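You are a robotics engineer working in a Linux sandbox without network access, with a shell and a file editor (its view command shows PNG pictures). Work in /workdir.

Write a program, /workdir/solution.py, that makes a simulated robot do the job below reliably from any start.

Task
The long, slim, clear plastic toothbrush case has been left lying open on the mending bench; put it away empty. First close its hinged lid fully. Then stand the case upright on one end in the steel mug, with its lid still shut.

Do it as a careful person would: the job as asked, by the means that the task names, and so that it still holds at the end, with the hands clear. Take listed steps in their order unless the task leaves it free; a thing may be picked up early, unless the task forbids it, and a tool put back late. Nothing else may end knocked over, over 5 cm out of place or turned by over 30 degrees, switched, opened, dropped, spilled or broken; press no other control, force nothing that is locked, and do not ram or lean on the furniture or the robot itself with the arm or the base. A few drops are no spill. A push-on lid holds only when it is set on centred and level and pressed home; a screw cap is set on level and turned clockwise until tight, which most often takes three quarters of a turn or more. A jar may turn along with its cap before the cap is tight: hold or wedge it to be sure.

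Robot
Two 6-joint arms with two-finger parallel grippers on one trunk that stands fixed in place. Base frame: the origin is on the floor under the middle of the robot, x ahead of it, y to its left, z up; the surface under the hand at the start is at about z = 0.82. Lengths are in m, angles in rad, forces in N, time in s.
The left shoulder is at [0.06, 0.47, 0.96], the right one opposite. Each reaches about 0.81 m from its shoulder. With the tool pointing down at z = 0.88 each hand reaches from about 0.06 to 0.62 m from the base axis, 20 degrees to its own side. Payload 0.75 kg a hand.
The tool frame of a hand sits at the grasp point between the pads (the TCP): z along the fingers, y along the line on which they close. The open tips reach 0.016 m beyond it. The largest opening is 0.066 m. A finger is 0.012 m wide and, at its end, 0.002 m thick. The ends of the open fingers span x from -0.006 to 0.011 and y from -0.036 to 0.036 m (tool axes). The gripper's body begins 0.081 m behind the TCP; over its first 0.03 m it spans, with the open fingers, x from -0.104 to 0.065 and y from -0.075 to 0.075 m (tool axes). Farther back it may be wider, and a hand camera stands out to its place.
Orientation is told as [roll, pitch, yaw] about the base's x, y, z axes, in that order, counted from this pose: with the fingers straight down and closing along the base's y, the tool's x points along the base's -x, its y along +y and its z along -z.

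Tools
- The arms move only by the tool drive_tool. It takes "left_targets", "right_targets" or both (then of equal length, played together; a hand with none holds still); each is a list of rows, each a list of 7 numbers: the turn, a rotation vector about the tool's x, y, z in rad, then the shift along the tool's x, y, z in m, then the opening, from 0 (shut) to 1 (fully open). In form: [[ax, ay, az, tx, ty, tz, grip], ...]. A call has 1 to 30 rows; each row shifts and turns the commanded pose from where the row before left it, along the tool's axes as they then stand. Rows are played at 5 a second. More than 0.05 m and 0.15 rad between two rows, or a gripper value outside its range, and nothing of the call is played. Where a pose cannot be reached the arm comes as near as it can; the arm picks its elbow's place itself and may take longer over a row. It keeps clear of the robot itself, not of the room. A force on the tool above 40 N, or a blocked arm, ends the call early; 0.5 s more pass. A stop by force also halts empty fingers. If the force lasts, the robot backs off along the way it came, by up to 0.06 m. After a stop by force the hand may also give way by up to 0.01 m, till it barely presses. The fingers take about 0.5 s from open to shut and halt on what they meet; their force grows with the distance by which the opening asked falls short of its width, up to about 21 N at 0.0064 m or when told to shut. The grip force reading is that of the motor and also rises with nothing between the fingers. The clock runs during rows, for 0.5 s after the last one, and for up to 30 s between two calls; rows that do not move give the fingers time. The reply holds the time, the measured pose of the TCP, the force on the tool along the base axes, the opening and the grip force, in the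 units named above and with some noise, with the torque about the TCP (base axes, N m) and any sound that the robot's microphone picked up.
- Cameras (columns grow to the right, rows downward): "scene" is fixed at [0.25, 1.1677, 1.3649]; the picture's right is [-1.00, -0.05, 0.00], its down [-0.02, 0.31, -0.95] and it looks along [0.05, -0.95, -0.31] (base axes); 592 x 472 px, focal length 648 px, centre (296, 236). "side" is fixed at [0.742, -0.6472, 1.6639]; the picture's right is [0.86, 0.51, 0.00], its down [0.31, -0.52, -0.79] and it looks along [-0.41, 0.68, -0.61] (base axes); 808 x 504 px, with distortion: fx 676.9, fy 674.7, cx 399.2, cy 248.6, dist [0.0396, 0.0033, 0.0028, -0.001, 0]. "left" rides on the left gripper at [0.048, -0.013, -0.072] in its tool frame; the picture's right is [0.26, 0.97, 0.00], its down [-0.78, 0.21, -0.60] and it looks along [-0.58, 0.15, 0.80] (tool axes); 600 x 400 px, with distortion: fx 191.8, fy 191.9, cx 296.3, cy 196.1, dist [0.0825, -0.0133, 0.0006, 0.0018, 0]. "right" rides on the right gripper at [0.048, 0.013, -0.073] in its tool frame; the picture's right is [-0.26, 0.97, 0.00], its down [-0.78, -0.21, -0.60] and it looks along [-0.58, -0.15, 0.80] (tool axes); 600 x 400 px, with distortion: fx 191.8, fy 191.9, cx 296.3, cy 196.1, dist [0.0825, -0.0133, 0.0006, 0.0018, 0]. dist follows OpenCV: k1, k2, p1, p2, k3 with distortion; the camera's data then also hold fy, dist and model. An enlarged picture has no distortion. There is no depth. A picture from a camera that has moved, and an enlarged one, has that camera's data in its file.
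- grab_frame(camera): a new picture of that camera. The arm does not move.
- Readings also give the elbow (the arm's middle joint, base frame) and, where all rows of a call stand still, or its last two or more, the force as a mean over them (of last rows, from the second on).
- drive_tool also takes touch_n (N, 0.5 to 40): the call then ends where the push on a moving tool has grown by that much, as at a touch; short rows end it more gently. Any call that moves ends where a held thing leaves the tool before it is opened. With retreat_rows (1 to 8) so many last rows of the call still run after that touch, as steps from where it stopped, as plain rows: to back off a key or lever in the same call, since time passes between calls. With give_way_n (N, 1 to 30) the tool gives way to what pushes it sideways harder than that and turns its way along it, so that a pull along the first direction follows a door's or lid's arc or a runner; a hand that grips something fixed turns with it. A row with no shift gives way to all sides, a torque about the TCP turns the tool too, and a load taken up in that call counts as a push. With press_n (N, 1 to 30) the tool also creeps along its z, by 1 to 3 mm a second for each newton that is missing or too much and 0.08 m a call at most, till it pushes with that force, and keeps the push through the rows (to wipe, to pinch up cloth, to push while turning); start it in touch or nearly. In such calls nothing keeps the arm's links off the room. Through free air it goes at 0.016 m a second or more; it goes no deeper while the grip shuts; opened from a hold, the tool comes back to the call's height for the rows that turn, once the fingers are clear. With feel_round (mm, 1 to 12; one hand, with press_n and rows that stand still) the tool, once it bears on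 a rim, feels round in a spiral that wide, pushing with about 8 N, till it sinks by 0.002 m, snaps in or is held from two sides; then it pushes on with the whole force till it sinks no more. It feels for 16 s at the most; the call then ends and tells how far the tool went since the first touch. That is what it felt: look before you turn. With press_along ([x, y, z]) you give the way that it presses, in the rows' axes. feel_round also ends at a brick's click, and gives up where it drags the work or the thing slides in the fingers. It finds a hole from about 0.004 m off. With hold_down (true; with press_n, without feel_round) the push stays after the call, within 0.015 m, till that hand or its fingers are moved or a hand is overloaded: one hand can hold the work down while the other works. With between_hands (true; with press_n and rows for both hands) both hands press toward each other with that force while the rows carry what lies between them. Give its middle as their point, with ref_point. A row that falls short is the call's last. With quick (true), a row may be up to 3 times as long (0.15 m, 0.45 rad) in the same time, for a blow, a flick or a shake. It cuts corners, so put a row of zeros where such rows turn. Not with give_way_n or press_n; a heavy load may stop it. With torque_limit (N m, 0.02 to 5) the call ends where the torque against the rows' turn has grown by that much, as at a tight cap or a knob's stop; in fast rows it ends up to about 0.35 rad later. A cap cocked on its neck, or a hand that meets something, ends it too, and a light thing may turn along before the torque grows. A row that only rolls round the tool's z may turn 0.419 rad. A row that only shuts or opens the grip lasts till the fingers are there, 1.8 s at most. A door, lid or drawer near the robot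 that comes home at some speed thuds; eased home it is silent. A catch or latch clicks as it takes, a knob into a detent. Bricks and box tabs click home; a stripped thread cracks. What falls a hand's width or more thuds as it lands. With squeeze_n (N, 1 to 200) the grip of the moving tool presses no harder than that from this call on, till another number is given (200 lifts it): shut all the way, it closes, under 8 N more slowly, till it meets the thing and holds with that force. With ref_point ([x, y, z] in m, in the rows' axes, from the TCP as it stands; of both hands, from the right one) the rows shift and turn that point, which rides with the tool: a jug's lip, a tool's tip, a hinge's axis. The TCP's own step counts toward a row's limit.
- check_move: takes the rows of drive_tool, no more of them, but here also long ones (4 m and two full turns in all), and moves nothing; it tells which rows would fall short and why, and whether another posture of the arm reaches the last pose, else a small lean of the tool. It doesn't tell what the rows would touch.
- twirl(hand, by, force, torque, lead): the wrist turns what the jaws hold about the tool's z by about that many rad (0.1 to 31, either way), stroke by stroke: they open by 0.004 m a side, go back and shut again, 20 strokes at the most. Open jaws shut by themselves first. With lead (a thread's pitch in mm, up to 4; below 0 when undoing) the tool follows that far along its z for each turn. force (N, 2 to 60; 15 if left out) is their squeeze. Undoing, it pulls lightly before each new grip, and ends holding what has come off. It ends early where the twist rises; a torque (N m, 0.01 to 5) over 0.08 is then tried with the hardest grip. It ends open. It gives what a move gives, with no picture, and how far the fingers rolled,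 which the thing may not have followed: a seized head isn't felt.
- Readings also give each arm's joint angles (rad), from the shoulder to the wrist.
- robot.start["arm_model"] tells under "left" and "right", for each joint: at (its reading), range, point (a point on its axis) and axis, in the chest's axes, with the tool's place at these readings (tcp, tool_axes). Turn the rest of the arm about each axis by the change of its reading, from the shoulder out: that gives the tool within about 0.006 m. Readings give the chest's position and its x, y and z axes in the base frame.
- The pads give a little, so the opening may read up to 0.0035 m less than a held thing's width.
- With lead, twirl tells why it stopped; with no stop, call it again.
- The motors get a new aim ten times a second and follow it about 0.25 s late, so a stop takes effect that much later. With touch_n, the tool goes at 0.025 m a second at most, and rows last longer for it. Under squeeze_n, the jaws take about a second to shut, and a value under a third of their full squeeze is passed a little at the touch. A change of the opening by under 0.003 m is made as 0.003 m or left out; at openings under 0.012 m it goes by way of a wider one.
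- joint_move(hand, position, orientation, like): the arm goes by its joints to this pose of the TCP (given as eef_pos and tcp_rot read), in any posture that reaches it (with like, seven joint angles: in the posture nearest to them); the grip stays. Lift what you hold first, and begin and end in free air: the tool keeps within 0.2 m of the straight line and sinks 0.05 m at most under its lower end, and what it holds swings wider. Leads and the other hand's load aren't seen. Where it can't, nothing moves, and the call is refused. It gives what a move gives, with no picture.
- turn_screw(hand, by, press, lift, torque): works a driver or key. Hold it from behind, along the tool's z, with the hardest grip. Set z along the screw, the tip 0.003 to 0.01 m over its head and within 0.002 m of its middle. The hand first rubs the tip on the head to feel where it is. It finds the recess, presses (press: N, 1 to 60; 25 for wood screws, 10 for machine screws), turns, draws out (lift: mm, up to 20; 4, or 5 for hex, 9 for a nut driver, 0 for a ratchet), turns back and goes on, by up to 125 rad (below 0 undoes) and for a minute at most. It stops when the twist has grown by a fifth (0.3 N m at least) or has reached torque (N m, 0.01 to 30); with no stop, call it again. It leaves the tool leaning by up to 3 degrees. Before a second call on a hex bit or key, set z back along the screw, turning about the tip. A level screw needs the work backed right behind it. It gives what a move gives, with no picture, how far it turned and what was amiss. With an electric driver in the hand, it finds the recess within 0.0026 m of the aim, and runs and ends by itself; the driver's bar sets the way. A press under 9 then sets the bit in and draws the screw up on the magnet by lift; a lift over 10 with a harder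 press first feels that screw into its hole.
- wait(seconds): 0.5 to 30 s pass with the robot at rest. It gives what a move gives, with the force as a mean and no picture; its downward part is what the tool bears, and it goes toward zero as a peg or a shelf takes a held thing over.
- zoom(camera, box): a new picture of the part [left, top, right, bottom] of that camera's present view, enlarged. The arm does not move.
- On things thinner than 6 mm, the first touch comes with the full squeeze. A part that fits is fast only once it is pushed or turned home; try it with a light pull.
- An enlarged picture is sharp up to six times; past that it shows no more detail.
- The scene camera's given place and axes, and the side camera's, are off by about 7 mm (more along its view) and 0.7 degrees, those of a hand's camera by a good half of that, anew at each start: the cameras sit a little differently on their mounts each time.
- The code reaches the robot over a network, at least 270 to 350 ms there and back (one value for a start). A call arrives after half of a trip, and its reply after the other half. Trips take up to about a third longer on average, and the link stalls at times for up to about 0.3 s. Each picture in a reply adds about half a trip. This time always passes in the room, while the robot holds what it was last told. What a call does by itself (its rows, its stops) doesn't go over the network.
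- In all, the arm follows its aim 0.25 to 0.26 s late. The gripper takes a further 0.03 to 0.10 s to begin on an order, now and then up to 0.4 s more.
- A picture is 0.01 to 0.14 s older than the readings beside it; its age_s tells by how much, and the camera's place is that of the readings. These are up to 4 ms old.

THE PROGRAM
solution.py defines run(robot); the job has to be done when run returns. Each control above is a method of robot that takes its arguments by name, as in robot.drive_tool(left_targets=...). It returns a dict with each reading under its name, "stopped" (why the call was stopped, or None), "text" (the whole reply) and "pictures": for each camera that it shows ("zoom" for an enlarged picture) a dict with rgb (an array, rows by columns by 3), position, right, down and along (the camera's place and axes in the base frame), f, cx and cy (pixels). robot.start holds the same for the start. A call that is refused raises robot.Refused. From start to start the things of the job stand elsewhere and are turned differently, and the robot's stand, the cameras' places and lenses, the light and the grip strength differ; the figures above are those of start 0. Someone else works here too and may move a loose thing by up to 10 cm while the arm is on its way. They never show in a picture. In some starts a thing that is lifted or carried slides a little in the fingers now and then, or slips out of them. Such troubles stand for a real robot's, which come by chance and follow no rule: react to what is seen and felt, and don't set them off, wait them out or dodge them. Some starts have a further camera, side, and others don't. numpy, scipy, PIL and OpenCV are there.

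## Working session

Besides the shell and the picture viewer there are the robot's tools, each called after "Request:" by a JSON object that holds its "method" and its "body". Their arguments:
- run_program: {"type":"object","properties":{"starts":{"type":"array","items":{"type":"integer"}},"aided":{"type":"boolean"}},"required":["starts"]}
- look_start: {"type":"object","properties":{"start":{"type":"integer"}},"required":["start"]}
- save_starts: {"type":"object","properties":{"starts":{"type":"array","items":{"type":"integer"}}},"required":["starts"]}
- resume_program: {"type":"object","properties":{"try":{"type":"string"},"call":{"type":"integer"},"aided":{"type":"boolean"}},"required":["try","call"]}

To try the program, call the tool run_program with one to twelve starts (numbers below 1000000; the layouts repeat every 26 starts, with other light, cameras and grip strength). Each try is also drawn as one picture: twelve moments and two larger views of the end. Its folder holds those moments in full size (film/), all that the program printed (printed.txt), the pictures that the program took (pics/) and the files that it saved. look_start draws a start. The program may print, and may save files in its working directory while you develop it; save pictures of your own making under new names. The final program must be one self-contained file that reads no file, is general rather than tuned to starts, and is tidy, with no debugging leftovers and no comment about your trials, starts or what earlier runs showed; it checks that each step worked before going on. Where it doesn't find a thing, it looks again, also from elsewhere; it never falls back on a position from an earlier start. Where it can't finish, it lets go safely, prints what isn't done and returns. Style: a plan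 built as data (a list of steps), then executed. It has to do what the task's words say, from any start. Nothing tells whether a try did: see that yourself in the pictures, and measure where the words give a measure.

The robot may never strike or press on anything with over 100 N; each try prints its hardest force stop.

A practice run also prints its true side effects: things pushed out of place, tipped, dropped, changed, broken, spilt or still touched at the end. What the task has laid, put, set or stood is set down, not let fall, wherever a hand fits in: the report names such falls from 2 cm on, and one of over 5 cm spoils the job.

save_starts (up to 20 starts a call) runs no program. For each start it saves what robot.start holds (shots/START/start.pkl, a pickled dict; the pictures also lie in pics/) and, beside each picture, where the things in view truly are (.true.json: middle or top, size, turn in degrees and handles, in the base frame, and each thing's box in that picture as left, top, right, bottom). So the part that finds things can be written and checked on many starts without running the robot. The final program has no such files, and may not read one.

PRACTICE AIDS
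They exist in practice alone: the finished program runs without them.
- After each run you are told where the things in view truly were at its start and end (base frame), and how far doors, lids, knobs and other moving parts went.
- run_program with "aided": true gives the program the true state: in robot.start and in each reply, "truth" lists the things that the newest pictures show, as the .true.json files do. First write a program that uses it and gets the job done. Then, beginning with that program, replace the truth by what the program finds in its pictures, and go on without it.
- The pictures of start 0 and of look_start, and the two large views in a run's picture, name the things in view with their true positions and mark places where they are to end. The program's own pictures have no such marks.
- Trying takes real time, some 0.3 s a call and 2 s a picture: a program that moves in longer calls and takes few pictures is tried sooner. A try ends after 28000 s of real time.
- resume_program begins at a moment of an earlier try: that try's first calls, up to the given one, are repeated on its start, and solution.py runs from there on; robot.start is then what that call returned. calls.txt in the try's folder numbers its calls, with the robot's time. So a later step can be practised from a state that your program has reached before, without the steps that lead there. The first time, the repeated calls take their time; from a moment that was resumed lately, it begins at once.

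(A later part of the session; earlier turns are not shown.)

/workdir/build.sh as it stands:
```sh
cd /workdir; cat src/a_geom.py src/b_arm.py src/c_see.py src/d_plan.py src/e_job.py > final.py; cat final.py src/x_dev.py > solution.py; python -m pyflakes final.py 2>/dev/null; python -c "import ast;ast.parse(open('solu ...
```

Request:
{"method": "run_program", "body": {"starts": [1154,1259,1364,1469,1574,1679,1784,1889]}}

```text
start 1154: the program ran to its end; ended at 258 s after 140 calls; force stops 0; side effects: none; picture: runs/020_start1154/film.png
truly, at the start (base frame, m): travel case lid middle [0.432, -0.174, 0.856], turned to 110.0 degrees (shut 0.0, open 110.0); toothbrush travel case middle [0.461, -0.158, 0.831], turned 119.0 degrees; steel mug middle [0.37, 0.028, 0.864], turned 52.0 degrees; stitch length dial middle [0.684, -0.225, 1.053], turned to 60.0 degrees (shut 0.0, open 180.0); thread tension dial middle [0.689, 0.055, 1.058], turned to 90.0 degrees (shut 0.0, open 180.0); notions tray middle [0.595, -0.23, 0.83], turned -90.0 degrees; thimble middle [0.563, -0.37, 0.831], turned 90.0 degrees; sewing start button middle [0.697, 0.048, 1.01], slid to -0.0 (shut 0.0, open 0.003); denim patch middle [0.604, 0.127, 0.821], its own corners [[0.558, 0.189, 0.821], [0.563, 0.069, 0.822], [0.647, 0.066, 0.821], [0.642, 0.186, 0.821]], 100% lying open; striped hem sample middle [0.603, -0.073, 0.821], its own corners [[0.57, -0.003, 0.822], [0.561, -0.132, 0.822], [0.634, -0.143, 0.821], [0.643, -0.013, 0.821]], 100% lying open; brass button middle [0.59, -0.35, 0.824], turned 90.0 degrees; sewing machine power switch middle [0.687, -0.218, 0.92], slid to 0.0 (shut 0.0, open 0.014); toothbrush middle [0.42, -0.52, 0.828], turned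 90.0 degrees; coat button middle [0.63, -0.325, 0.822], turned 90.0 degrees
truly, at the end (base frame, m): travel case lid middle [0.373, 0.044, 0.921], turned to 0.0 degrees (shut 0.0, open 110.0); toothbrush travel case middle [0.393, 0.05, 0.921], turned 55.0 degrees; steel mug middle [0.37, 0.028, 0.864], turned 52.0 degrees; toothbrush middle [0.42, -0.52, 0.828], turned 90.0 degrees
truly, parts that move: travel case lid turns from 0 (shut) to 110 (open) degrees: 110 at the start, -0 to 110 on the way, 0 at the end; stitch length dial turns from 0 (shut) to 180 (open) degrees: 60 at the start, 60 to 60 on the way, 60 at the end; thread tension dial turns from 0 (shut) to 180 (open) degrees: 90 at the start, 90 to 90 on the way, 90 at the end; sewing start button slides from 0 (shut) to 3 (open) mm: -0 at the start, -0 to -0 on the way, -0 at the end; sewing machine power switch slides from 0 (shut) to 14 (open) mm: 0 at the start, 0 to 0 on the way, 0 at the end; ultrasonic start button slides from 0 (shut) to 3 (open) mm: -0 at the start, -0 to -0 on the way, -0 at the end; needle bar slides from 0 (shut) to 10 (open) mm: 0 at the start, 0 to 0 on the way, 0 at the end; presser foot lever slides from 0 (shut) to 14 (open) mm: 0 at the start, 0 to 0 on the way, 0 at the end
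fold: the case is not where it was
fold: the case is not where it was
fold: the case is not where it was
Done: the case is shut and stands in the mug.

start 1259: the program ran to its end; ended at 158 s after 102 calls; force stops 0; side effects: none; picture: runs/020_start1259/film.png
truly, at the start (base frame, m): travel case lid middle [0.36, -0.266, 0.856], turned to 110.0 degrees (shut 0.0, open 110.0); toothbrush travel case middle [0.392, -0.259, 0.831], turned 103.0 degrees; steel mug middle [0.356, 0.066, 0.864], turned -85.0 degrees; thread spool middle [0.575, 0.47, 0.845], turned 90.0 degrees; thread spool middle [0.575, 0.42, 0.845], turned 90.0 degrees; cloth-wrapped button blank middle [0.585, 0.532, 0.828], turned 90.0 degrees; bobbin winder switch middle [0.642, 0.387, 0.872], slid to 0.0 (shut 0.0, open 0.014); toothbrush middle [0.42, -0.492, 0.828], turned 90.0 degrees; cloth-wrapped button blank middle [0.585, 0.568, 0.828], turned 90.0 degrees; cloth-wrapped button blank middle [0.62, 0.532, 0.828], turned 90.0 degrees; press ram middle [0.655, 0.69, 0.95], slid to -0.0 (shut 0.0, open 0.058); bobbin middle [0.575, 0.31, 0.826], turned 90.0 degrees; blanks tray middle [0.62, 0.55, 0.827], turned 0.0 degrees; cloth-wrapped button blank middle [0.62, 0.568, 0.828], turned 90.0 degrees; thimble middle [0.563, -0.32, 0.831], turned 90.0 degrees; cloth-wrapped button blank middle [0.655, 0.532, 0.828], turned 90.0 degrees
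truly, at the end (base frame, m): travel case lid middle [0.345, 0.039, 0.921], turned to 0.0 degrees (shut 0.0, open 110.0); toothbrush travel case middle [0.364, 0.047, 0.921], turned -69.0 degrees; steel mug middle [0.356, 0.066, 0.864], turned -85.0 degrees; toothbrush middle [0.42, -0.492, 0.828], turned 90.0 degrees
truly, parts that move: travel case lid turns from 0 (shut) to 110 (open) degrees: 110 at the start, -0 to 110 on the way, 0 at the end; bobbin winder switch slides from 0 (shut) to 14 (open) mm: 0 at the start, 0 to 0 on the way, 0 at the end; press ram slides from 0 (shut) to 58 (open) mm: -0 at the start, -0 to -0 on the way, -0 at the end; sewing machine power switch slides from 0 (shut) to 14 (open) mm: 0 at the start, 0 to 0 on the way, 0 at the end; stitch length dial turns from 0 (shut) to 180 (open) degrees: 60 at the start, 60 to 60 on the way, 60 at the end; ultrasonic start button slides from 0 (shut) to 3 (open) mm: -0 at the start, -0 to -0 on the way, -0 at the end; thread tension dial turns from 0 (shut) to 180 (open) degrees: 90 at the start, 90 to 90 on the way, 90 at the end; needle bar slides from 0 (shut) to 10 (open) mm: 0 at the start, 0 to 0 on the way, 0 at the end
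Done: the case is shut and stands in the mug.

start 1364: the program ran to its end; ended at 152 s after 101 calls; force stops 0; side effects: none; picture: runs/020_start1364/film.png
truly, at the start (base frame, m): travel case lid middle [0.411, 0.058, 0.856], turned to 110.0 degrees (shut 0.0, open 110.0); toothbrush travel case middle [0.435, 0.08, 0.831], turned 132.0 degrees; steel mug middle [0.404, 0.247, 0.864], turned 32.0 degrees; bobbin middle [0.575, 0.36, 0.826], turned 90.0 degrees; spare bobbin middle [0.572, 0.4, 0.826], turned 90.0 degrees; thread spool middle [0.575, 0.47, 0.845], turned 90.0 degrees; denim patch middle [0.604, 0.227, 0.821], its own corners [[0.558, 0.289, 0.821], [0.563, 0.169, 0.822], [0.647, 0.166, 0.821], [0.642, 0.286, 0.821]], 100% lying open; sewing start button middle [0.697, 0.148, 1.01], slid to -0.0 (shut 0.0, open 0.003); bobbin winder switch middle [0.642, 0.437, 0.872], slid to 0.0 (shut 0.0, open 0.014); thread spool middle [0.575, 0.52, 0.845], turned 90.0 degrees; winder chuck middle [0.695, 0.39, 0.869], turned to 0.0 degrees (shut 0.0, open 360.0); needle bar middle [0.726, 0.142, 0.959], slid to 0.0 (shut 0.0, open 0.01); presser foot lever middle [0.754, 0.188, 0.983], slid to 0.0 (shut 0.0, open 0.014); bobbin winder middle [0.675, 0.43, 0.858], turned -90.0 degrees; ultrasonic start button middle [0.582, -0.42, 0.873], slid to -0.0 (shut 0.0, open 0.003); water jug middle [0.613, -0.551, 0.885], turned -110.0 degrees
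truly, at the end (base frame, m): travel case lid middle [0.424, 0.271, 0.921], turned to 0.0 degrees (shut 0.0, open 110.0); toothbrush travel case middle [0.427, 0.251, 0.921], turned -142.0 degrees; steel mug middle [0.404, 0.247, 0.864], turned 32.0 degrees; toothbrush middle [0.42, -0.224, 0.828], turned 90.0 degrees
truly, parts that move: travel case lid turns from 0 (shut) to 110 (open) degrees: 110 at the start, 0 to 110 on the way, 0 at the end; sewing start button slides from 0 (shut) to 3 (open) mm: -0 at the start, -0 to -0 on the way, -0 at the end; bobbin winder switch slides from 0 (shut) to 14 (open) mm: 0 at the start, 0 to 0 on the way, 0 at the end; winder chuck turns from 0 (shut) to 360 (open) degrees: 0 at the start, 0 to 0 on the way, 0 at the end; needle bar slides from 0 (shut) to 10 (open) mm: 0 at the start, 0 to 0 on the way, 0 at the end; presser foot lever slides from 0 (shut) to 14 (open) mm: 0 at the start, 0 to 0 on the way, 0 at the end; ultrasonic start button slides from 0 (shut) to 3 (open) mm: -0 at the start, -0 to -0 on the way, -0 at the end; sewing machine power switch slides from 0 (shut) to 14 (open) mm: 0 at the start, 0 to 0 on the way, 0 at the end
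Done: the case is shut and stands in the mug.

start 1469: the program ran to its end; ended at 150 s after 103 calls; force stops 0; side effects: none; picture: runs/020_start1469/film.png
truly, at the start (base frame, m): travel case lid middle [0.414, -0.221, 0.856], turned to 110.0 degrees (shut 0.0, open 110.0); toothbrush travel case middle [0.382, -0.216, 0.831], turned -99.0 degrees; steel mug middle [0.491, -0.015, 0.864], turned 30.0 degrees; thread tension dial middle [0.689, 0.055, 1.058], turned to 90.0 degrees (shut 0.0, open 180.0); stitch length dial middle [0.684, -0.225, 1.053], turned to 60.0 degrees (shut 0.0, open 180.0); sewing start button middle [0.697, 0.048, 1.01], slid to -0.0 (shut 0.0, open 0.003); denim patch middle [0.603, 0.127, 0.821], its own corners [[0.558, 0.189, 0.821], [0.563, 0.069, 0.822], [0.647, 0.066, 0.821], [0.642, 0.186, 0.821]], 100% lying open; striped hem sample middle [0.603, -0.073, 0.821], its own corners [[0.57, -0.003, 0.822], [0.561, -0.132, 0.822], [0.634, -0.143, 0.821], [0.643, -0.013, 0.821]], 100% lying open; thimble middle [0.563, -0.37, 0.831], turned 90.0 degrees
truly, at the end (base frame, m): travel case lid middle [0.499, -0.008, 0.921], turned to 0.0 degrees (shut 0.0, open 110.0); toothbrush travel case middle [0.519, -0.002, 0.921], turned -148.0 degrees; steel mug middle [0.491, -0.015, 0.864], turned 30.0 degrees
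truly, parts that move: travel case lid turns from 0 (shut) to 110 (open) degrees: 110 at the start, -0 to 110 on the way, 0 at the end; thread tension dial turns from 0 (shut) to 180 (open) degrees: 90 at the start, 90 to 90 on the way, 90 at the end; stitch length dial turns from 0 (shut) to 180 (open) degrees: 60 at the start, 60 to 60 on the way, 60 at the end; sewing start button slides from 0 (shut) to 3 (open) mm: -0 at the start, -0 to -0 on the way, -0 at the end; ultrasonic start button slides from 0 (shut) to 3 (open) mm: -0 at the start, -0 to -0 on the way, -0 at the end; sewing machine power switch slides from 0 (shut) to 14 (open) mm: 0 at the start, 0 to 0 on the way, 0 at the end; needle bar slides from 0 (shut) to 10 (open) mm: 0 at the start, 0 to 0 on the way, 0 at the end; sewing hand wheel turns from 0 (shut) to 360 (open) degrees: -0 at the start, -0 to -0 on the way, -0 at the end
Done: the case is shut and stands in the mug.

start 1574: the program ran to its end; ended at 149 s after 97 calls; force stops 0; side effects: none; picture: runs/020_start1574/film.png
truly, at the start (base frame, m): travel case lid middle [0.378, -0.116, 0.856], turned to 110.0 degrees (shut 0.0, open 110.0); toothbrush travel case middle [0.404, -0.137, 0.831], turned 51.0 degrees; steel mug middle [0.348, 0.123, 0.864], turned -93.0 degrees; thread tension dial middle [0.689, 0.155, 1.058], turned to 90.0 degrees (shut 0.0, open 180.0); striped hem sample middle [0.603, 0.027, 0.821], its own corners [[0.57, 0.097, 0.822], [0.561, -0.032, 0.822], [0.634, -0.043, 0.821], [0.643, 0.087, 0.821]], 100% lying open; toothbrush middle [0.42, -0.437, 0.828], turned 90.0 degrees; stitch length dial middle [0.684, -0.125, 1.053], turned to 60.0 degrees (shut 0.0, open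 180.0); sewing start button middle [0.697, 0.148, 1.01], slid to -0.0 (shut 0.0, open 0.003); thimble middle [0.563, -0.27, 0.831], turned 90.0 degrees; notions tray middle [0.595, -0.13, 0.83], turned -90.0 degrees
truly, at the end (base frame, m): travel case lid middle [0.333, 0.093, 0.921], turned to 0.0 degrees (shut 0.0, open 110.0); toothbrush travel case middle [0.35, 0.104, 0.921], turned -99.0 degrees; steel mug middle [0.348, 0.123, 0.864], turned -93.0 degrees; toothbrush middle [0.42, -0.437, 0.828], turned 90.0 degrees
truly, parts that move: travel case lid turns from 0 (shut) to 110 (open) degrees: 110 at the start, -0 to 110 on the way, 0 at the end; thread tension dial turns from 0 (shut) to 180 (open) degrees: 90 at the start, 90 to 90 on the way, 90 at the end; stitch length dial turns from 0 (shut) to 180 (open) degrees: 60 at the start, 60 to 60 on the way, 60 at the end; sewing start button slides from 0 (shut) to 3 (open) mm: -0 at the start, -0 to -0 on the way, -0 at the end; ultrasonic start button slides from 0 (shut) to 3 (open) mm: -0 at the start, -0 to -0 on the way, -0 at the end; needle bar slides from 0 (shut) to 10 (open) mm: 0 at the start, 0 to 0 on the way, 0 at the end; sewing machine power switch slides from 0 (shut) to 14 (open) mm: 0 at the start, 0 to 0 on the way, 0 at the end; presser foot lever slides from 0 (shut) to 14 (open) mm: 0 at the start, 0 to 0 on the way, 0 at the end
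Done: the case is shut and stands in the mug.

start 1679: the program ran to its end; ended at 162 s after 96 calls; force stops 0; side effects: none; picture: runs/020_start1679/film.png
truly, at the start (base frame, m): travel case lid middle [0.403, 0.077, 0.856], turned to 110.0 degrees (shut 0.0, open 110.0); toothbrush travel case middle [0.387, 0.106, 0.831], turned -151.0 degrees; steel mug middle [0.395, 0.326, 0.864], turned -66.0 degrees; bobbin middle [0.575, 0.31, 0.826], turned 90.0 degrees; spare bobbin middle [0.572, 0.35, 0.826], turned 90.0 degrees; thread spool middle [0.575, 0.42, 0.845], turned 90.0 degrees; thread tension dial middle [0.689, 0.105, 1.058], turned to 90.0 degrees (shut 0.0, open 180.0); ultrasonic start button middle [0.582, -0.47, 0.873], slid to -0.0 (shut 0.0, open 0.003); denim patch middle [0.604, 0.177, 0.821], its own corners [[0.558, 0.239, 0.821], [0.563, 0.119, 0.822], [0.647, 0.116, 0.821], [0.642, 0.236, 0.821]], 100% lying open; bobbin winder switch middle [0.642, 0.387, 0.872], slid to 0.0 (shut 0.0, open 0.014); thread spool middle [0.575, 0.47, 0.845], turned 90.0 degrees; sewing start button middle [0.697, 0.098, 1.01], slid to -0.0 (shut 0.0, open 0.003); water jug middle [0.613, -0.601, 0.885], turned -110.0 degrees; winder chuck middle [0.695, 0.34, 0.869], turned to 0.0 degrees (shut 0.0, open 360.0); thimble middle [0.563, -0.32, 0.831], turned 90.0 degrees; bobbin winder middle [0.675, 0.38, 0.858], turned -90.0 degrees
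truly, at the end (base frame, m): travel case lid middle [0.403, 0.319, 0.921], turned to 0.0 degrees (shut 0.0, open 110.0); toothbrush travel case middle [0.408, 0.299, 0.921], turned 113.0 degrees; steel mug middle [0.396, 0.326, 0.864], turned -66.0 degrees; toothbrush middle [0.42, -0.184, 0.828], turned 90.0 degrees
truly, parts that move: travel case lid turns from 0 (shut) to 110 (open) degrees: 110 at the start, -0 to 110 on the way, 0 at the end; thread tension dial turns from 0 (shut) to 180 (open) degrees: 90 at the start, 90 to 90 on the way, 90 at the end; ultrasonic start button slides from 0 (shut) to 3 (open) mm: -0 at the start, -0 to -0 on the way, -0 at the end; bobbin winder switch slides from 0 (shut) to 14 (open) mm: 0 at the start, 0 to 0 on the way, 0 at the end; sewing start button slides from 0 (shut) to 3 (open) mm: -0 at the start, -0 to -0 on the way, -0 at the end; winder chuck turns from 0 (shut) to 360 (open) degrees: 0 at the start, 0 to 0 on the way, 0 at the end; needle bar slides from 0 (shut) to 10 (open) mm: 0 at the start, 0 to 0 on the way, 0 at the end; presser foot lever slides from 0 (shut) to 14 (open) mm: 0 at the start, 0 to 0 on the way, 0 at the end
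Done: the case is shut and stands in the mug.

start 1784: the program ran to its end; ended at 177 s after 106 calls; force stops 0; side effects: none; picture: runs/020_start1784/film.png
truly, at the start (base frame, m): travel case lid middle [0.437, -0.044, 0.856], turned to 110.0 degrees (shut 0.0, open 110.0); toothbrush travel case middle [0.412, -0.065, 0.831], turned -49.0 degrees; steel mug middle [0.504, 0.268, 0.864], turned -11.0 degrees; toothbrush middle [0.47, -0.294, 0.828], turned 90.0 degrees; bobbin middle [0.625, 0.26, 0.826], turned 90.0 degrees; spare bobbin middle [0.622, 0.3, 0.826], turned 90.0 degrees; denim patch middle [0.653, 0.127, 0.821], its own corners [[0.608, 0.189, 0.821], [0.613, 0.069, 0.822], [0.697, 0.066, 0.821], [0.692, 0.186, 0.821]], 100% lying open; thread spool middle [0.625, 0.37, 0.845], turned 90.0 degrees; thread tension dial middle [0.739, 0.055, 1.058], turned to 90.0 degrees (shut 0.0, open 180.0)
truly, at the end (base frame, m): travel case lid middle [0.524, 0.272, 0.921], turned to 0.0 degrees (shut 0.0, open 110.0); toothbrush travel case middle [0.531, 0.253, 0.921], turned 1.0 degrees; steel mug middle [0.504, 0.268, 0.864], turned -12.0 degrees; toothbrush middle [0.47, -0.294, 0.828], turned 90.0 degrees
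truly, parts that move: travel case lid turns from 0 (shut) to 110 (open) degrees: 110 at the start, -0 to 110 on the way, 0 at the end; thread tension dial turns from 0 (shut) to 180 (open) degrees: 90 at the start, 90 to 90 on the way, 90 at the end; sewing start button slides from 0 (shut) to 3 (open) mm: -0 at the start, -0 to -0 on the way, -0 at the end; needle bar slides from 0 (shut) to 10 (open) mm: 0 at the start, 0 to 0 on the way, 0 at the end; sewing machine power switch slides from 0 (shut) to 14 (open) mm: 0 at the start, 0 to 0 on the way, 0 at the end; stitch length dial turns from 0 (shut) to 180 (open) degrees: 60 at the start, 60 to 60 on the way, 60 at the end; presser foot lever slides from 0 (shut) to 14 (open) mm: 0 at the start, 0 to 0 on the way, 0 at the end; bobbin winder switch slides from 0 (shut) to 14 (open) mm: 0 at the start, 0 to 0 on the way, 0 at the end
fold: the lid did not stay folded
Done: the case is shut and stands in the mug.

start 1889: the program ran to its end; ended at 148 s after 101 calls; force stops 0; side effects: none; picture: runs/020_start1889/film.png
truly, at the start (base frame, m): travel case lid middle [0.426, -0.056, 0.856], turned to 110.0 degrees (shut 0.0, open 110.0); toothbrush travel case middle [0.458, -0.061, 0.831], turned 81.0 degrees; steel mug middle [0.387, 0.199, 0.864], turned 129.0 degrees; toothbrush middle [0.36, -0.35, 0.828], turned 90.0 degrees; thread tension dial middle [0.689, 0.105, 1.058], turned to 90.0 degrees (shut 0.0, open 180.0); stitch length dial middle [0.684, -0.175, 1.053], turned to 60.0 degrees (shut 0.0, open 180.0); notions tray middle [0.595, -0.18, 0.83], turned -90.0 degrees; sewing start button middle [0.697, 0.098, 1.01], slid to -0.0 (shut 0.0, open 0.003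); denim patch middle [0.603, 0.177, 0.821], its own corners [[0.558, 0.239, 0.821], [0.563, 0.119, 0.822], [0.647, 0.116, 0.821], [0.642, 0.236, 0.821]], 100% lying open; striped hem sample middle [0.603, -0.023, 0.821], its own corners [[0.57, 0.047, 0.822], [0.561, -0.082, 0.822], [0.634, -0.093, 0.821], [0.643, 0.037, 0.821]], 100% lying open; thimble middle [0.563, -0.32, 0.831], turned 90.0 degrees
truly, at the end (base frame, m): travel case lid middle [0.362, 0.214, 0.921], turned to 0.0 degrees (shut 0.0, open 110.0); toothbrush travel case middle [0.382, 0.218, 0.921], turned -32.0 degrees; steel mug middle [0.388, 0.199, 0.864], turned 129.0 degrees; toothbrush middle [0.36, -0.35, 0.828], turned 90.0 degrees
truly, parts that move: travel case lid turns from 0 (shut) to 110 (open) degrees: 110 at the start, -0 to 110 on the way, 0 at the end; thread tension dial turns from 0 (shut) to 180 (open) degrees: 90 at the start, 90 to 90 on the way, 90 at the end; stitch length dial turns from 0 (shut) to 180 (open) degrees: 60 at the start, 60 to 60 on the way, 60 at the end; sewing start button slides from 0 (shut) to 3 (open) mm: -0 at the start, -0 to -0 on the way, -0 at the end; sewing machine power switch slides from 0 (shut) to 14 (open) mm: 0 at the start, 0 to 0 on the way, 0 at the end; needle bar slides from 0 (shut) to 10 (open) mm: 0 at the start, 0 to 0 on the way, 0 at the end; sewing hand wheel turns from 0 (shut) to 360 (open) degrees: -0 at the start, -0 to -0 on the way, -0 at the end; presser foot lever slides from 0 (shut) to 14 (open) mm: 0 at the start, 0 to 0 on the way, 0 at the end
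Done: the case is shut and stands in the mug.
```

Request:
{"method": "run_program", "body": {"starts": [1994,2099,2204,2309,2414,2519,2624,2729]}}

```text
start 1994: the program ran to its end; ended at 464 s after 198 calls; force stops 0; side effects: none; picture: runs/021_start1994/film.png
truly, at the start (base frame, m): travel case lid middle [0.476, -0.029, 0.856], turned to 110.0 degrees (shut 0.0, open 110.0); toothbrush travel case middle [0.456, -0.003, 0.831], turned -142.0 degrees; steel mug middle [0.478, 0.314, 0.864], turned -154.0 degrees; thread tension dial middle [0.689, 0.155, 1.058], turned to 90.0 degrees (shut 0.0, open 180.0); toothbrush middle [0.42, -0.233, 0.828], turned 90.0 degrees; bobbin middle [0.575, 0.36, 0.826], turned 90.0 degrees; sewing start button middle [0.697, 0.148, 1.01], slid to -0.0 (shut 0.0, open 0.003); denim patch middle [0.604, 0.227, 0.821], its own corners [[0.558, 0.289, 0.821], [0.563, 0.169, 0.822], [0.647, 0.166, 0.821], [0.642, 0.286, 0.821]], 100% lying open; spare bobbin middle [0.572, 0.4, 0.826], turned 90.0 degrees; thread spool middle [0.575, 0.47, 0.845], turned 90.0 degrees; needle bar middle [0.726, 0.142, 0.959], slid to 0.0 (shut 0.0, open 0.01); bobbin winder switch middle [0.642, 0.437, 0.872], slid to 0.0 (shut 0.0, open 0.014); stitch length dial middle [0.684, -0.125, 1.053], turned to 60.0 degrees (shut 0.0, open 180.0); presser foot lever middle [0.754, 0.188, 0.983], slid to 0.0 (shut 0.0, open 0.014); striped hem sample middle [0.603, 0.027, 0.821], its own corners [[0.57, 0.097, 0.822], [0.561, -0.032, 0.822], [0.634, -0.043, 0.821], [0.643, 0.087, 0.821]], 100% lying open; thread spool middle [0.575, 0.52, 0.845], turned 90.0 degrees
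truly, at the end (base frame, m): travel case lid middle [0.447, 0.299, 0.921], turned to 0.0 degrees (shut 0.0, open 110.0); toothbrush travel case middle [0.466, 0.307, 0.921], turned -151.0 degrees; steel mug middle [0.478, 0.314, 0.864], turned -154.0 degrees; toothbrush middle [0.42, -0.233, 0.828], turned 90.0 degrees
truly, parts that move: travel case lid turns from 0 (shut) to 110 (open) degrees: 110 at the start, -0 to 110 on the way, 0 at the end; thread tension dial turns from 0 (shut) to 180 (open) degrees: 90 at the start, 90 to 90 on the way, 90 at the end; sewing start button slides from 0 (shut) to 3 (open) mm: -0 at the start, -0 to -0 on the way, -0 at the end; needle bar slides from 0 (shut) to 10 (open) mm: 0 at the start, 0 to 0 on the way, 0 at the end; bobbin winder switch slides from 0 (shut) to 14 (open) mm: 0 at the start, 0 to 0 on the way, 0 at the end; stitch length dial turns from 0 (shut) to 180 (open) degrees: 60 at the start, 60 to 60 on the way, 60 at the end; presser foot lever slides from 0 (shut) to 14 (open) mm: 0 at the start, 0 to 0 on the way, 0 at the end; sewing machine power switch slides from 0 (shut) to 14 (open) mm: 0 at the start, 0 to 0 on the way, 0 at the end
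locate: the case is not where it was
locate: the case is not where it was
locate: the case is not where it was
locate: the case is not where it was
locate: the case is not where it was
locate: the case is not where it was
fold: the case is not where it was
Done: the case is shut and stands in the mug.

start 2099: the program ran to its end; ended at 160 s after 108 calls; force stops 0; side effects: none; picture: runs/021_start2099/film.png
truly, at the start (base frame, m): travel case lid middle [0.361, -0.05, 0.856], turned to 110.0 degrees (shut 0.0, open 110.0); toothbrush travel case middle [0.328, -0.049, 0.831], turned -92.0 degrees; steel mug middle [0.407, 0.288, 0.864], turned -13.0 degrees; thread tension dial middle [0.689, 0.155, 1.058], turned to 90.0 degrees (shut 0.0, open 180.0); toothbrush middle [0.42, -0.34, 0.828], turned 90.0 degrees; sewing start button middle [0.697, 0.148, 1.01], slid to -0.0 (shut 0.0, open 0.003); denim patch middle [0.604, 0.227, 0.821], its own corners [[0.558, 0.289, 0.821], [0.563, 0.169, 0.822], [0.647, 0.166, 0.821], [0.642, 0.286, 0.821]], 100% lying open; stitch length dial middle [0.684, -0.125, 1.053], turned to 60.0 degrees (shut 0.0, open 180.0); bobbin middle [0.575, 0.36, 0.826], turned 90.0 degrees; notions tray middle [0.595, -0.13, 0.83], turned -90.0 degrees; striped hem sample middle [0.603, 0.027, 0.821], its own corners [[0.57, 0.097, 0.822], [0.561, -0.032, 0.822], [0.634, -0.043, 0.821], [0.643, 0.087, 0.821]], 100% lying open; spare bobbin middle [0.572, 0.4, 0.826], turned 90.0 degrees; thimble middle [0.563, -0.27, 0.831], turned 90.0 degrees; needle bar middle [0.726, 0.142, 0.959], slid to 0.0 (shut 0.0, open 0.01); brass button middle [0.59, -0.25, 0.824], turned 90.0 degrees; sewing machine power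 switch middle [0.687, -0.118, 0.92], slid to 0.0 (shut 0.0, open 0.014)
truly, at the end (base frame, m): travel case lid middle [0.419, 0.276, 0.921], turned to 0.0 degrees (shut 0.0, open 110.0); toothbrush travel case middle [0.438, 0.284, 0.921], turned 47.0 degrees; steel mug middle [0.408, 0.288, 0.864], turned -13.0 degrees; toothbrush middle [0.42, -0.34, 0.828], turned 90.0 degrees
truly, parts that move: travel case lid turns from 0 (shut) to 110 (open) degrees: 110 at the start, -0 to 110 on the way, 0 at the end; thread tension dial turns from 0 (shut) to 180 (open) degrees: 90 at the start, 90 to 90 on the way, 90 at the end; sewing start button slides from 0 (shut) to 3 (open) mm: -0 at the start, -0 to -0 on the way, -0 at the end; stitch length dial turns from 0 (shut) to 180 (open) degrees: 60 at the start, 60 to 60 on the way, 60 at the end; needle bar slides from 0 (shut) to 10 (open) mm: 0 at the start, 0 to 0 on the way, 0 at the end; sewing machine power switch slides from 0 (shut) to 14 (open) mm: 0 at the start, 0 to 0 on the way, 0 at the end; ultrasonic start button slides from 0 (shut) to 3 (open) mm: -0 at the start, -0 to -0 on the way, -0 at the end; sewing hand wheel turns from 0 (shut) to 360 (open) degrees: -0 at the start, -0 to -0 on the way, -0 at the end
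Done: the case is shut and stands in the mug.

start 2204: the program ran to its end; ended at 224 s after 123 calls; force stops 0; side effects: none; picture: runs/021_start2204/film.png
truly, at the start (base frame, m): travel case lid middle [0.433, -0.129, 0.856], turned to 110.0 degrees (shut 0.0, open 110.0); toothbrush travel case middle [0.441, -0.097, 0.831], turned 166.0 degrees; steel mug middle [0.526, 0.242, 0.864], turned 69.0 degrees; toothbrush middle [0.47, -0.34, 0.828], turned 90.0 degrees
truly, at the end (base frame, m): travel case lid middle [0.525, 0.258, 0.921], turned to 0.0 degrees (shut 0.0, open 110.0); toothbrush travel case middle [0.543, 0.266, 0.921], turned 53.0 degrees; steel mug middle [0.526, 0.242, 0.864], turned 69.0 degrees; toothbrush middle [0.47, -0.34, 0.828], turned 90.0 degrees
truly, parts that move: travel case lid turns from 0 (shut) to 110 (open) degrees: 110 at the start, 0 to 110 on the way, 0 at the end; sewing machine power switch slides from 0 (shut) to 14 (open) mm: 0 at the start, 0 to 0 on the way, 0 at the end; stitch length dial turns from 0 (shut) to 180 (open) degrees: 60 at the start, 60 to 60 on the way, 60 at the end; ultrasonic start button slides from 0 (shut) to 3 (open) mm: -0 at the start, -0 to -0 on the way, -0 at the end; thread tension dial turns from 0 (shut) to 180 (open) degrees: 90 at the start, 90 to 90 on the way, 90 at the end; sewing hand wheel turns from 0 (shut) to 360 (open) degrees: -0 at the start, -0 to -0 on the way, -0 at the end; sewing start button slides from 0 (shut) to 3 (open) mm: -0 at the start, -0 to -0 on the way, -0 at the end; needle bar slides from 0 (shut) to 10 (open) mm: 0 at the start, 0 to 0 on the way, 0 at the end
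fold: the case is not where it was
Done: the case is shut and stands in the mug.

start 2309: the program ran to its end; ended at 150 s after 100 calls; force stops 0; side effects: none; picture: runs/021_start2309/film.png
truly, at the start (base frame, m): travel case lid middle [0.39, -0.28, 0.856], turned to 110.0 degrees (shut 0.0, open 110.0); toothbrush travel case middle [0.37, -0.254, 0.831], turned -143.0 degrees; steel mug middle [0.384, -0.025, 0.864], turned -52.0 degrees; thread spool middle [0.575, 0.47, 0.845], turned 90.0 degrees; toothbrush middle [0.42, -0.52, 0.828], turned 90.0 degrees; thread spool middle [0.575, 0.42, 0.845], turned 90.0 degrees; thimble middle [0.563, -0.32, 0.831], turned 90.0 degrees; cloth-wrapped button blank middle [0.585, 0.532, 0.828], turned 90.0 degrees; spare bobbin middle [0.572, 0.35, 0.826], turned 90.0 degrees; cloth-wrapped button blank middle [0.585, 0.568, 0.828], turned 90.0 degrees; stitch length dial middle [0.684, -0.175, 1.053], turned to 60.0 degrees (shut 0.0, open 180.0); ultrasonic start button middle [0.582, -0.47, 0.873], slid to -0.0 (shut 0.0, open 0.003)
truly, at the end (base frame, m): travel case lid middle [0.388, -0.047, 0.921], turned to 0.0 degrees (shut 0.0, open 110.0); toothbrush travel case middle [0.408, -0.045, 0.921], turned 125.0 degrees; steel mug middle [0.385, -0.026, 0.864], turned -51.0 degrees; toothbrush middle [0.42, -0.52, 0.828], turned 90.0 degrees
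truly, parts that move: travel case lid turns from 0 (shut) to 110 (open) degrees: 110 at the start, -0 to 110 on the way, 0 at the end; stitch length dial turns from 0 (shut) to 180 (open) degrees: 60 at the start, 60 to 60 on the way, 60 at the end; ultrasonic start button slides from 0 (shut) to 3 (open) mm: -0 at the start, -0 to -0 on the way, -0 at the end; bobbin winder switch slides from 0 (shut) to 14 (open) mm: 0 at the start, 0 to 0 on the way, 0 at the end; sewing machine power switch slides from 0 (shut) to 14 (open) mm: 0 at the start, 0 to 0 on the way, 0 at the end; sewing hand wheel turns from 0 (shut) to 360 (open) degrees: -0 at the start, -0 to -0 on the way, -0 at the end; sewing start button slides from 0 (shut) to 3 (open) mm: -0 at the start, -0 to -0 on the way, -0 at the end; thread tension dial turns from 0 (shut) to 180 (open) degrees: 90 at the start, 90 to 90 on the way, 90 at the end
Done: the case is shut and stands in the mug.

start 2414: the program ran to its end; ended at 179 s after 118 calls; force stops 0; side effects: none; picture: runs/021_start2414/film.png
truly, at the start (base frame, m): travel case lid middle [0.322, -0.161, 0.856], turned to 110.0 degrees (shut 0.0, open 110.0); toothbrush travel case middle [0.354, -0.169, 0.831], turned 76.0 degrees; steel mug middle [0.487, 0.229, 0.864], turned -134.0 degrees; toothbrush middle [0.42, -0.419, 0.828], turned 90.0 degrees; thread tension dial middle [0.689, 0.155, 1.058], turned to 90.0 degrees (shut 0.0, open 180.0); stitch length dial middle [0.684, -0.125, 1.053], turned to 60.0 degrees (shut 0.0, open 180.0); striped hem sample middle [0.603, 0.027, 0.821], its own corners [[0.57, 0.097, 0.822], [0.561, -0.032, 0.822], [0.634, -0.043, 0.821], [0.643, 0.087, 0.821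]], 100% lying open; thimble middle [0.563, -0.27, 0.831], turned 90.0 degrees; ultrasonic start button middle [0.582, -0.42, 0.873], slid to -0.0 (shut 0.0, open 0.003); sewing start button middle [0.697, 0.148, 1.01], slid to -0.0 (shut 0.0, open 0.003); brass button middle [0.59, -0.25, 0.824], turned 90.0 degrees
truly, at the end (base frame, m): travel case lid middle [0.456, 0.207, 0.921], turned to -0.0 degrees (shut 0.0, open 110.0); toothbrush travel case middle [0.475, 0.215, 0.921], turned 42.0 degrees; steel mug middle [0.487, 0.229, 0.864], turned -134.0 degrees; toothbrush middle [0.42, -0.419, 0.828], turned 90.0 degrees
truly, parts that move: travel case lid turns from 0 (shut) to 110 (open) degrees: 110 at the start, -0 to 110 on the way, -0 at the end; thread tension dial turns from 0 (shut) to 180 (open) degrees: 90 at the start, 90 to 90 on the way, 90 at the end; stitch length dial turns from 0 (shut) to 180 (open) degrees: 60 at the start, 60 to 60 on the way, 60 at the end; ultrasonic start button slides from 0 (shut) to 3 (open) mm: -0 at the start, -0 to -0 on the way, -0 at the end; sewing start button slides from 0 (shut) to 3 (open) mm: -0 at the start, -0 to -0 on the way, -0 at the end; sewing hand wheel turns from 0 (shut) to 360 (open) degrees: -0 at the start, -0 to -0 on the way, -0 at the end; sewing machine power switch slides from 0 (shut) to 14 (open) mm: 0 at the start, 0 to 0 on the way, 0 at the end; needle bar slides from 0 (shut) to 10 (open) mm: 0 at the start, 0 to 0 on the way, 0 at the end
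Done: the case is shut and stands in the mug.

start 2519: the program ran to its end; ended at 267 s after 167 calls; force stops 0; side effects: none; picture: runs/021_start2519/film.png
truly, at the start (base frame, m): travel case lid middle [0.402, -0.092, 0.856], turned to 110.0 degrees (shut 0.0, open 110.0); toothbrush travel case middle [0.405, -0.06, 0.831], turned 174.0 degrees; steel mug middle [0.413, 0.283, 0.864], turned -152.0 degrees; toothbrush middle [0.42, -0.24, 0.828], turned 90.0 degrees; stitch length dial middle [0.684, -0.175, 1.053], turned to 60.0 degrees (shut 0.0, open 180.0); notions tray middle [0.595, -0.18, 0.83], turned -90.0 degrees; striped hem sample middle [0.603, -0.023, 0.821], its own corners [[0.57, 0.047, 0.822], [0.561, -0.082, 0.822], [0.634, -0.093, 0.821], [0.643, 0.037, 0.821]], 100% lying open; thread tension dial middle [0.689, 0.105, 1.058], turned to 90.0 degrees (shut 0.0, open 180.0); thimble middle [0.563, -0.32, 0.831], turned 90.0 degrees; sewing machine power switch middle [0.688, -0.168, 0.92], slid to 0.0 (shut 0.0, open 0.014); sewing start button middle [0.697, 0.098, 1.01], slid to -0.0 (shut 0.0, open 0.003)
truly, at the end (base frame, m): travel case lid middle [0.38, 0.265, 0.921], turned to -0.0 degrees (shut 0.0, open 110.0); toothbrush travel case middle [0.398, 0.274, 0.921], turned -154.0 degrees; steel mug middle [0.413, 0.283, 0.864], turned -152.0 degrees; toothbrush middle [0.42, -0.24, 0.828], turned 90.0 degrees
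truly, parts that move: travel case lid turns from 0 (shut) to 110 (open) degrees: 110 at the start, -0 to 110 on the way, -0 at the end; stitch length dial turns from 0 (shut) to 180 (open) degrees: 60 at the start, 60 to 60 on the way, 60 at the end; thread tension dial turns from 0 (shut) to 180 (open) degrees: 90 at the start, 90 to 90 on the way, 90 at the end; sewing machine power switch slides from 0 (shut) to 14 (open) mm: 0 at the start, 0 to 0 on the way, 0 at the end; sewing start button slides from 0 (shut) to 3 (open) mm: -0 at the start, -0 to -0 on the way, -0 at the end; needle bar slides from 0 (shut) to 10 (open) mm: 0 at the start, 0 to 0 on the way, 0 at the end; ultrasonic start button slides from 0 (shut) to 3 (open) mm: -0 at the start, -0 to -0 on the way, -0 at the end; presser foot lever slides from 0 (shut) to 14 (open) mm: 0 at the start, 0 to 0 on the way, 0 at the end
take: the case is not where it was
take: the case is not where it was
erect: stopped in row 5 (left hand): the held thing left the tool; the commanded pose is now the measured one
check: the case is not in the mug
Done: the case is shut and stands in the mug.

start 2624: the program ran to its end; ended at 413 s after 289 calls; force stops 0; side effects: none; picture: runs/021_start2624/film.png
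truly, at the start (base frame, m): travel case lid middle [0.464, 0.063, 0.856], turned to 110.0 degrees (shut 0.0, open 110.0); toothbrush travel case middle [0.435, 0.047, 0.831], turned -61.0 degrees; steel mug middle [0.373, 0.406, 0.864], turned 27.0 degrees; thread tension dial middle [0.689, 0.155, 1.058], turned to 90.0 degrees (shut 0.0, open 180.0); bobbin middle [0.575, 0.36, 0.826], turned 90.0 degrees; sewing start button middle [0.697, 0.148, 1.01], slid to -0.0 (shut 0.0, open 0.003); denim patch middle [0.604, 0.227, 0.821], its own corners [[0.558, 0.289, 0.821], [0.563, 0.169, 0.822], [0.647, 0.166, 0.821], [0.642, 0.286, 0.821]], 100% lying open; spare bobbin middle [0.572, 0.4, 0.826], turned 90.0 degrees; ultrasonic start button middle [0.582, -0.42, 0.873], slid to -0.0 (shut 0.0, open 0.003); thread spool middle [0.575, 0.47, 0.845], turned 90.0 degrees; needle bar middle [0.726, 0.142, 0.959], slid to 0.0 (shut 0.0, open 0.01); bobbin winder switch middle [0.642, 0.437, 0.872], slid to 0.0 (shut 0.0, open 0.014); water jug middle [0.613, -0.551, 0.885], turned -110.0 degrees; presser foot lever middle [0.754, 0.188, 0.983], slid to 0.0 (shut 0.0, open 0.014); striped hem sample middle [0.603, 0.027, 0.821], its own corners [[0.57, 0.097, 0.822], [0.561, -0.032, 0.822], [0.634, -0.043, 0.821], [0.643, 0.087, 0.821]], 100% lying open; thread spool middle [0.575, 0.52, 0.845], turned 90.0 degrees
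truly, at the end (base frame, m): travel case lid middle [0.385, 0.405, 0.921], turned to 0.0 degrees (shut 0.0, open 110.0); toothbrush travel case middle [0.399, 0.42, 0.921], turned 25.0 degrees; steel mug middle [0.375, 0.407, 0.864], turned 26.0 degrees; toothbrush middle [0.42, -0.154, 0.828], turned 90.0 degrees
truly, parts that move: travel case lid turns from 0 (shut) to 110 (open) degrees: 110 at the start, -0 to 110 on the way, 0 at the end; thread tension dial turns from 0 (shut) to 180 (open) degrees: 90 at the start, 90 to 90 on the way, 90 at the end; sewing start button slides from 0 (shut) to 3 (open) mm: -0 at the start, -0 to -0 on the way, -0 at the end; ultrasonic start button slides from 0 (shut) to 3 (open) mm: -0 at the start, -0 to -0 on the way, -0 at the end; needle bar slides from 0 (shut) to 10 (open) mm: 0 at the start, 0 to 0 on the way, 0 at the end; bobbin winder switch slides from 0 (shut) to 14 (open) mm: 0 at the start, 0 to 0 on the way, 0 at the end; presser foot lever slides from 0 (shut) to 14 (open) mm: 0 at the start, 0 to 0 on the way, 0 at the end; sewing machine power switch slides from 0 (shut) to 14 (open) mm: 0 at the start, 0 to 0 on the way, 0 at the end
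take: the case has slid in the fingers
take: the case has slid in the fingers
erect: the hand cannot stand the case in the mug in this grip
check: the case is not in the mug
lower: the case met the mug's rim
lower: the case met the mug's rim
lower: the case met the mug's rim
recheck: the case will not go in, held as it is
Done: the case is shut and stands in the mug.

start 2729: the program ran to its end; ended at 439 s after 180 calls; force stops 0; side effects: none; picture: runs/021_start2729/film.png
truly, at the start (base frame, m): travel case lid middle [0.334, -0.295, 0.856], turned to 110.0 degrees (shut 0.0, open 110.0); toothbrush travel case middle [0.362, -0.312, 0.831], turned 59.0 degrees; steel mug middle [0.457, -0.128, 0.864], turned 35.0 degrees; stitch length dial middle [0.684, -0.225, 1.053], turned to 60.0 degrees (shut 0.0, open 180.0); thread spool middle [0.575, 0.42, 0.845], turned 90.0 degrees; thimble middle [0.563, -0.37, 0.831], turned 90.0 degrees; thread spool middle [0.575, 0.37, 0.845], turned 90.0 degrees; toothbrush middle [0.42, -0.57, 0.828], turned 90.0 degrees; cloth-wrapped button blank middle [0.585, 0.482, 0.828], turned 90.0 degrees; cloth-wrapped button blank middle [0.585, 0.518, 0.828], turned 90.0 degrees; press ram middle [0.655, 0.64, 0.95], slid to -0.0 (shut 0.0, open 0.058); brass button middle [0.59, -0.35, 0.824], turned 90.0 degrees; ultrasonic start button middle [0.582, -0.52, 0.873], slid to -0.0 (shut 0.0, open 0.003)
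truly, at the end (base frame, m): travel case lid middle [0.342, -0.294, 0.828], turned to 110.0 degrees (shut 0.0, open 110.0); toothbrush travel case middle [0.376, -0.314, 0.841], turned 60.0 degrees; steel mug middle [0.457, -0.128, 0.864], turned 35.0 degrees; thread spool middle [0.575, 0.37, 0.845], turned 90.0 degrees; bobbin winder switch middle [0.642, 0.337, 0.872], slid to 0.0 (shut 0.0, open 0.014); spare bobbin middle [0.572, 0.3, 0.826], turned 90.0 degrees; thread spool middle [0.575, 0.42, 0.845], turned 90.0 degrees; bobbin middle [0.575, 0.26, 0.826], turned 90.0 degrees; bobbin winder middle [0.675, 0.33, 0.858], turned -90.0 degrees; winder chuck middle [0.695, 0.29, 0.869], turned to 0.0 degrees (shut 0.0, open 360.0); cloth-wrapped button blank middle [0.585, 0.482, 0.828], turned 90.0 degrees; cloth-wrapped button blank middle [0.62, 0.482, 0.828], turned 90.0 degrees; cloth-wrapped button blank middle [0.585, 0.518, 0.828], turned 90.0 degrees; blanks tray middle [0.62, 0.5, 0.827], turned 0.0 degrees; cloth-wrapped button blank middle [0.655, 0.482, 0.828], turned 90.0 degrees; cloth-wrapped button blank middle [0.62, 0.518, 0.828], turned 90.0 degrees
truly, parts that move: travel case lid turns from 0 (shut) to 110 (open) degrees: 110 at the start, 109.9 to 110 on the way, 110 at the end; stitch length dial turns from 0 (shut) to 180 (open) degrees: 60 at the start, 60 to 60 on the way, 60 at the end; press ram slides from 0 (shut) to 58 (open) mm: -0 at the start, -0 to -0 on the way, -0 at the end; ultrasonic start button slides from 0 (shut) to 3 (open) mm: -0 at the start, -0 to -0 on the way, -0 at the end; sewing machine power switch slides from 0 (shut) to 14 (open) mm: 0 at the start, 0 to 0 on the way, 0 at the end; sewing hand wheel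 turns from 0 (shut) to 360 (open) degrees: -0 at the start, -0 to -0 on the way, -0 at the end; bobbin winder switch slides from 0 (shut) to 14 (open) mm: 0 at the start, 0 to 0 on the way, 0 at the end; winder chuck turns from 0 (shut) to 360 (open) degrees: 0 at the start, 0 to 0 on the way, 0 at the end
fold: the case is not where it was
fold: the case is not where it was
fold: stopped in row 7 (right hand): the held thing left the tool; the commanded pose is now the measured one
fold: the case is not where it was
locate: the case is not where it was
locate: the case is not where it was
locate: the case is not where it was
locate: the case is not where it was
locate: the case is not where it was
locate: the case is not where it was
sweep: the case is not where it was
press: the case is not where it was
press: the case is not where it was
locate: the case is not where it was
Not done: look the case over; fold the lid forward; lay the lid down; press the lid home; bring the case within reach of the mug; take the case; see where the mug is now; turn the case upright; bring the case over the mug; lower the case into the mug; let go of the case; see that the case stands in the mug.
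```

View /workdir/runs/021_start2729/film.png

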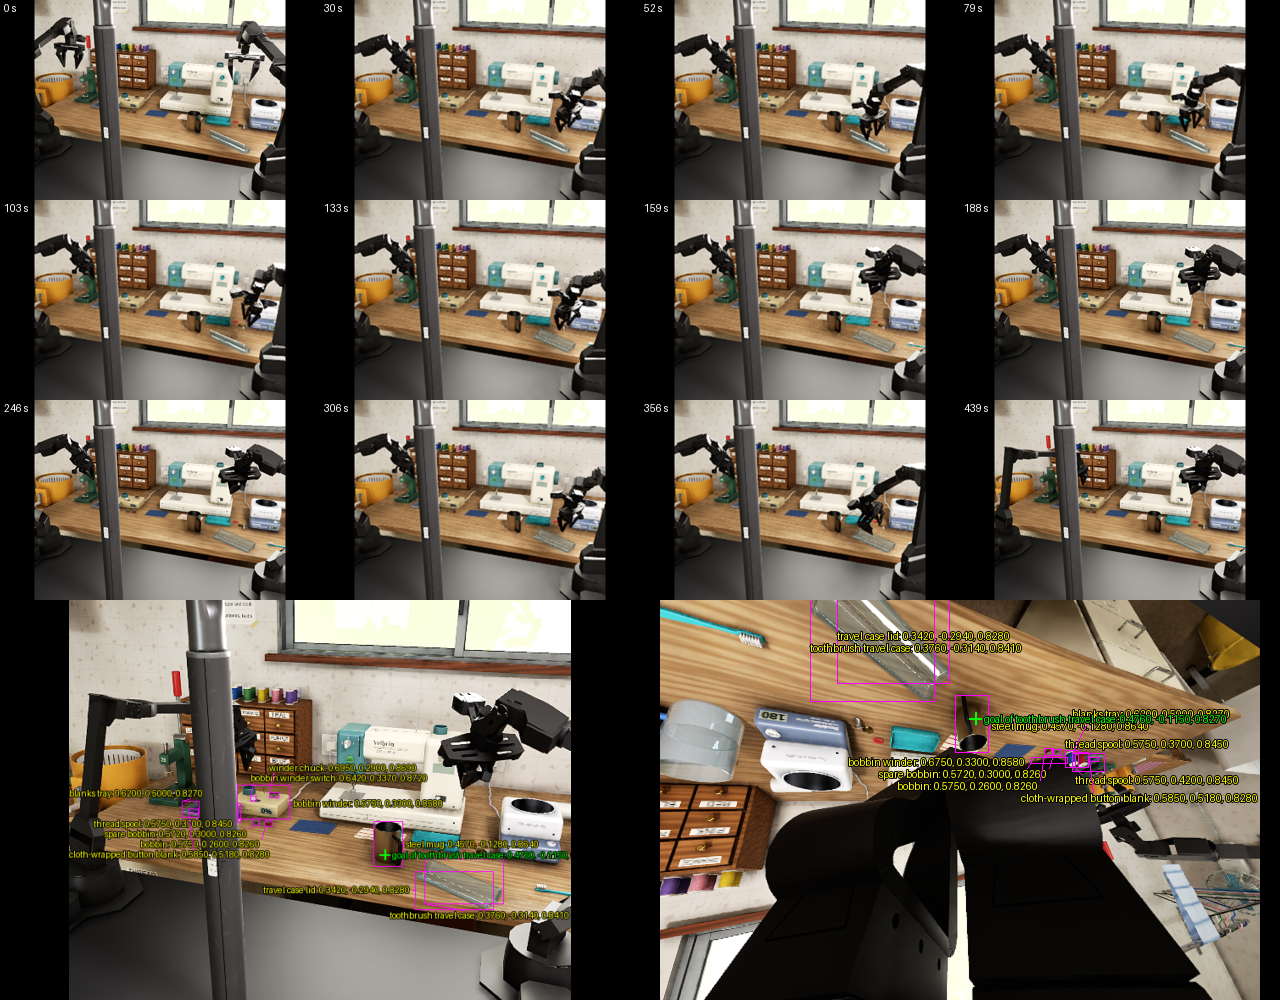

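```bash
cd /workdir; sh build.sh; ls runs/021_start2729/pics | head -8; ls runs/021_start2729/pics | wc -l; ls runs/021_start1994/pics | wc -l; cat runs/021_start2729/pics/$(ls runs/021_start2729/pics | grep json | sed -n 12p) | head -c 900
```

```text
000_left.json
000_left.png
000_right.json
000_right.png
000_scene.json
000_scene.png
000_side.json
000_side.png
164
170
{"position": [0.2865, -0.4075, 1.0046], "right": [-0.6517, 0.7571, 0.046], "down": [0.5431, 0.4234, 0.7251], "along": [0.5295, 0.4976, -0.6871], "f": 191.8, "cx": 296.3, "cy": 196.1, "fy": 191.9, "dist": [0.0825, -0.0133, 0.0006, 0.0018, 0], "model": "radial", "age_s": 0.092}
```

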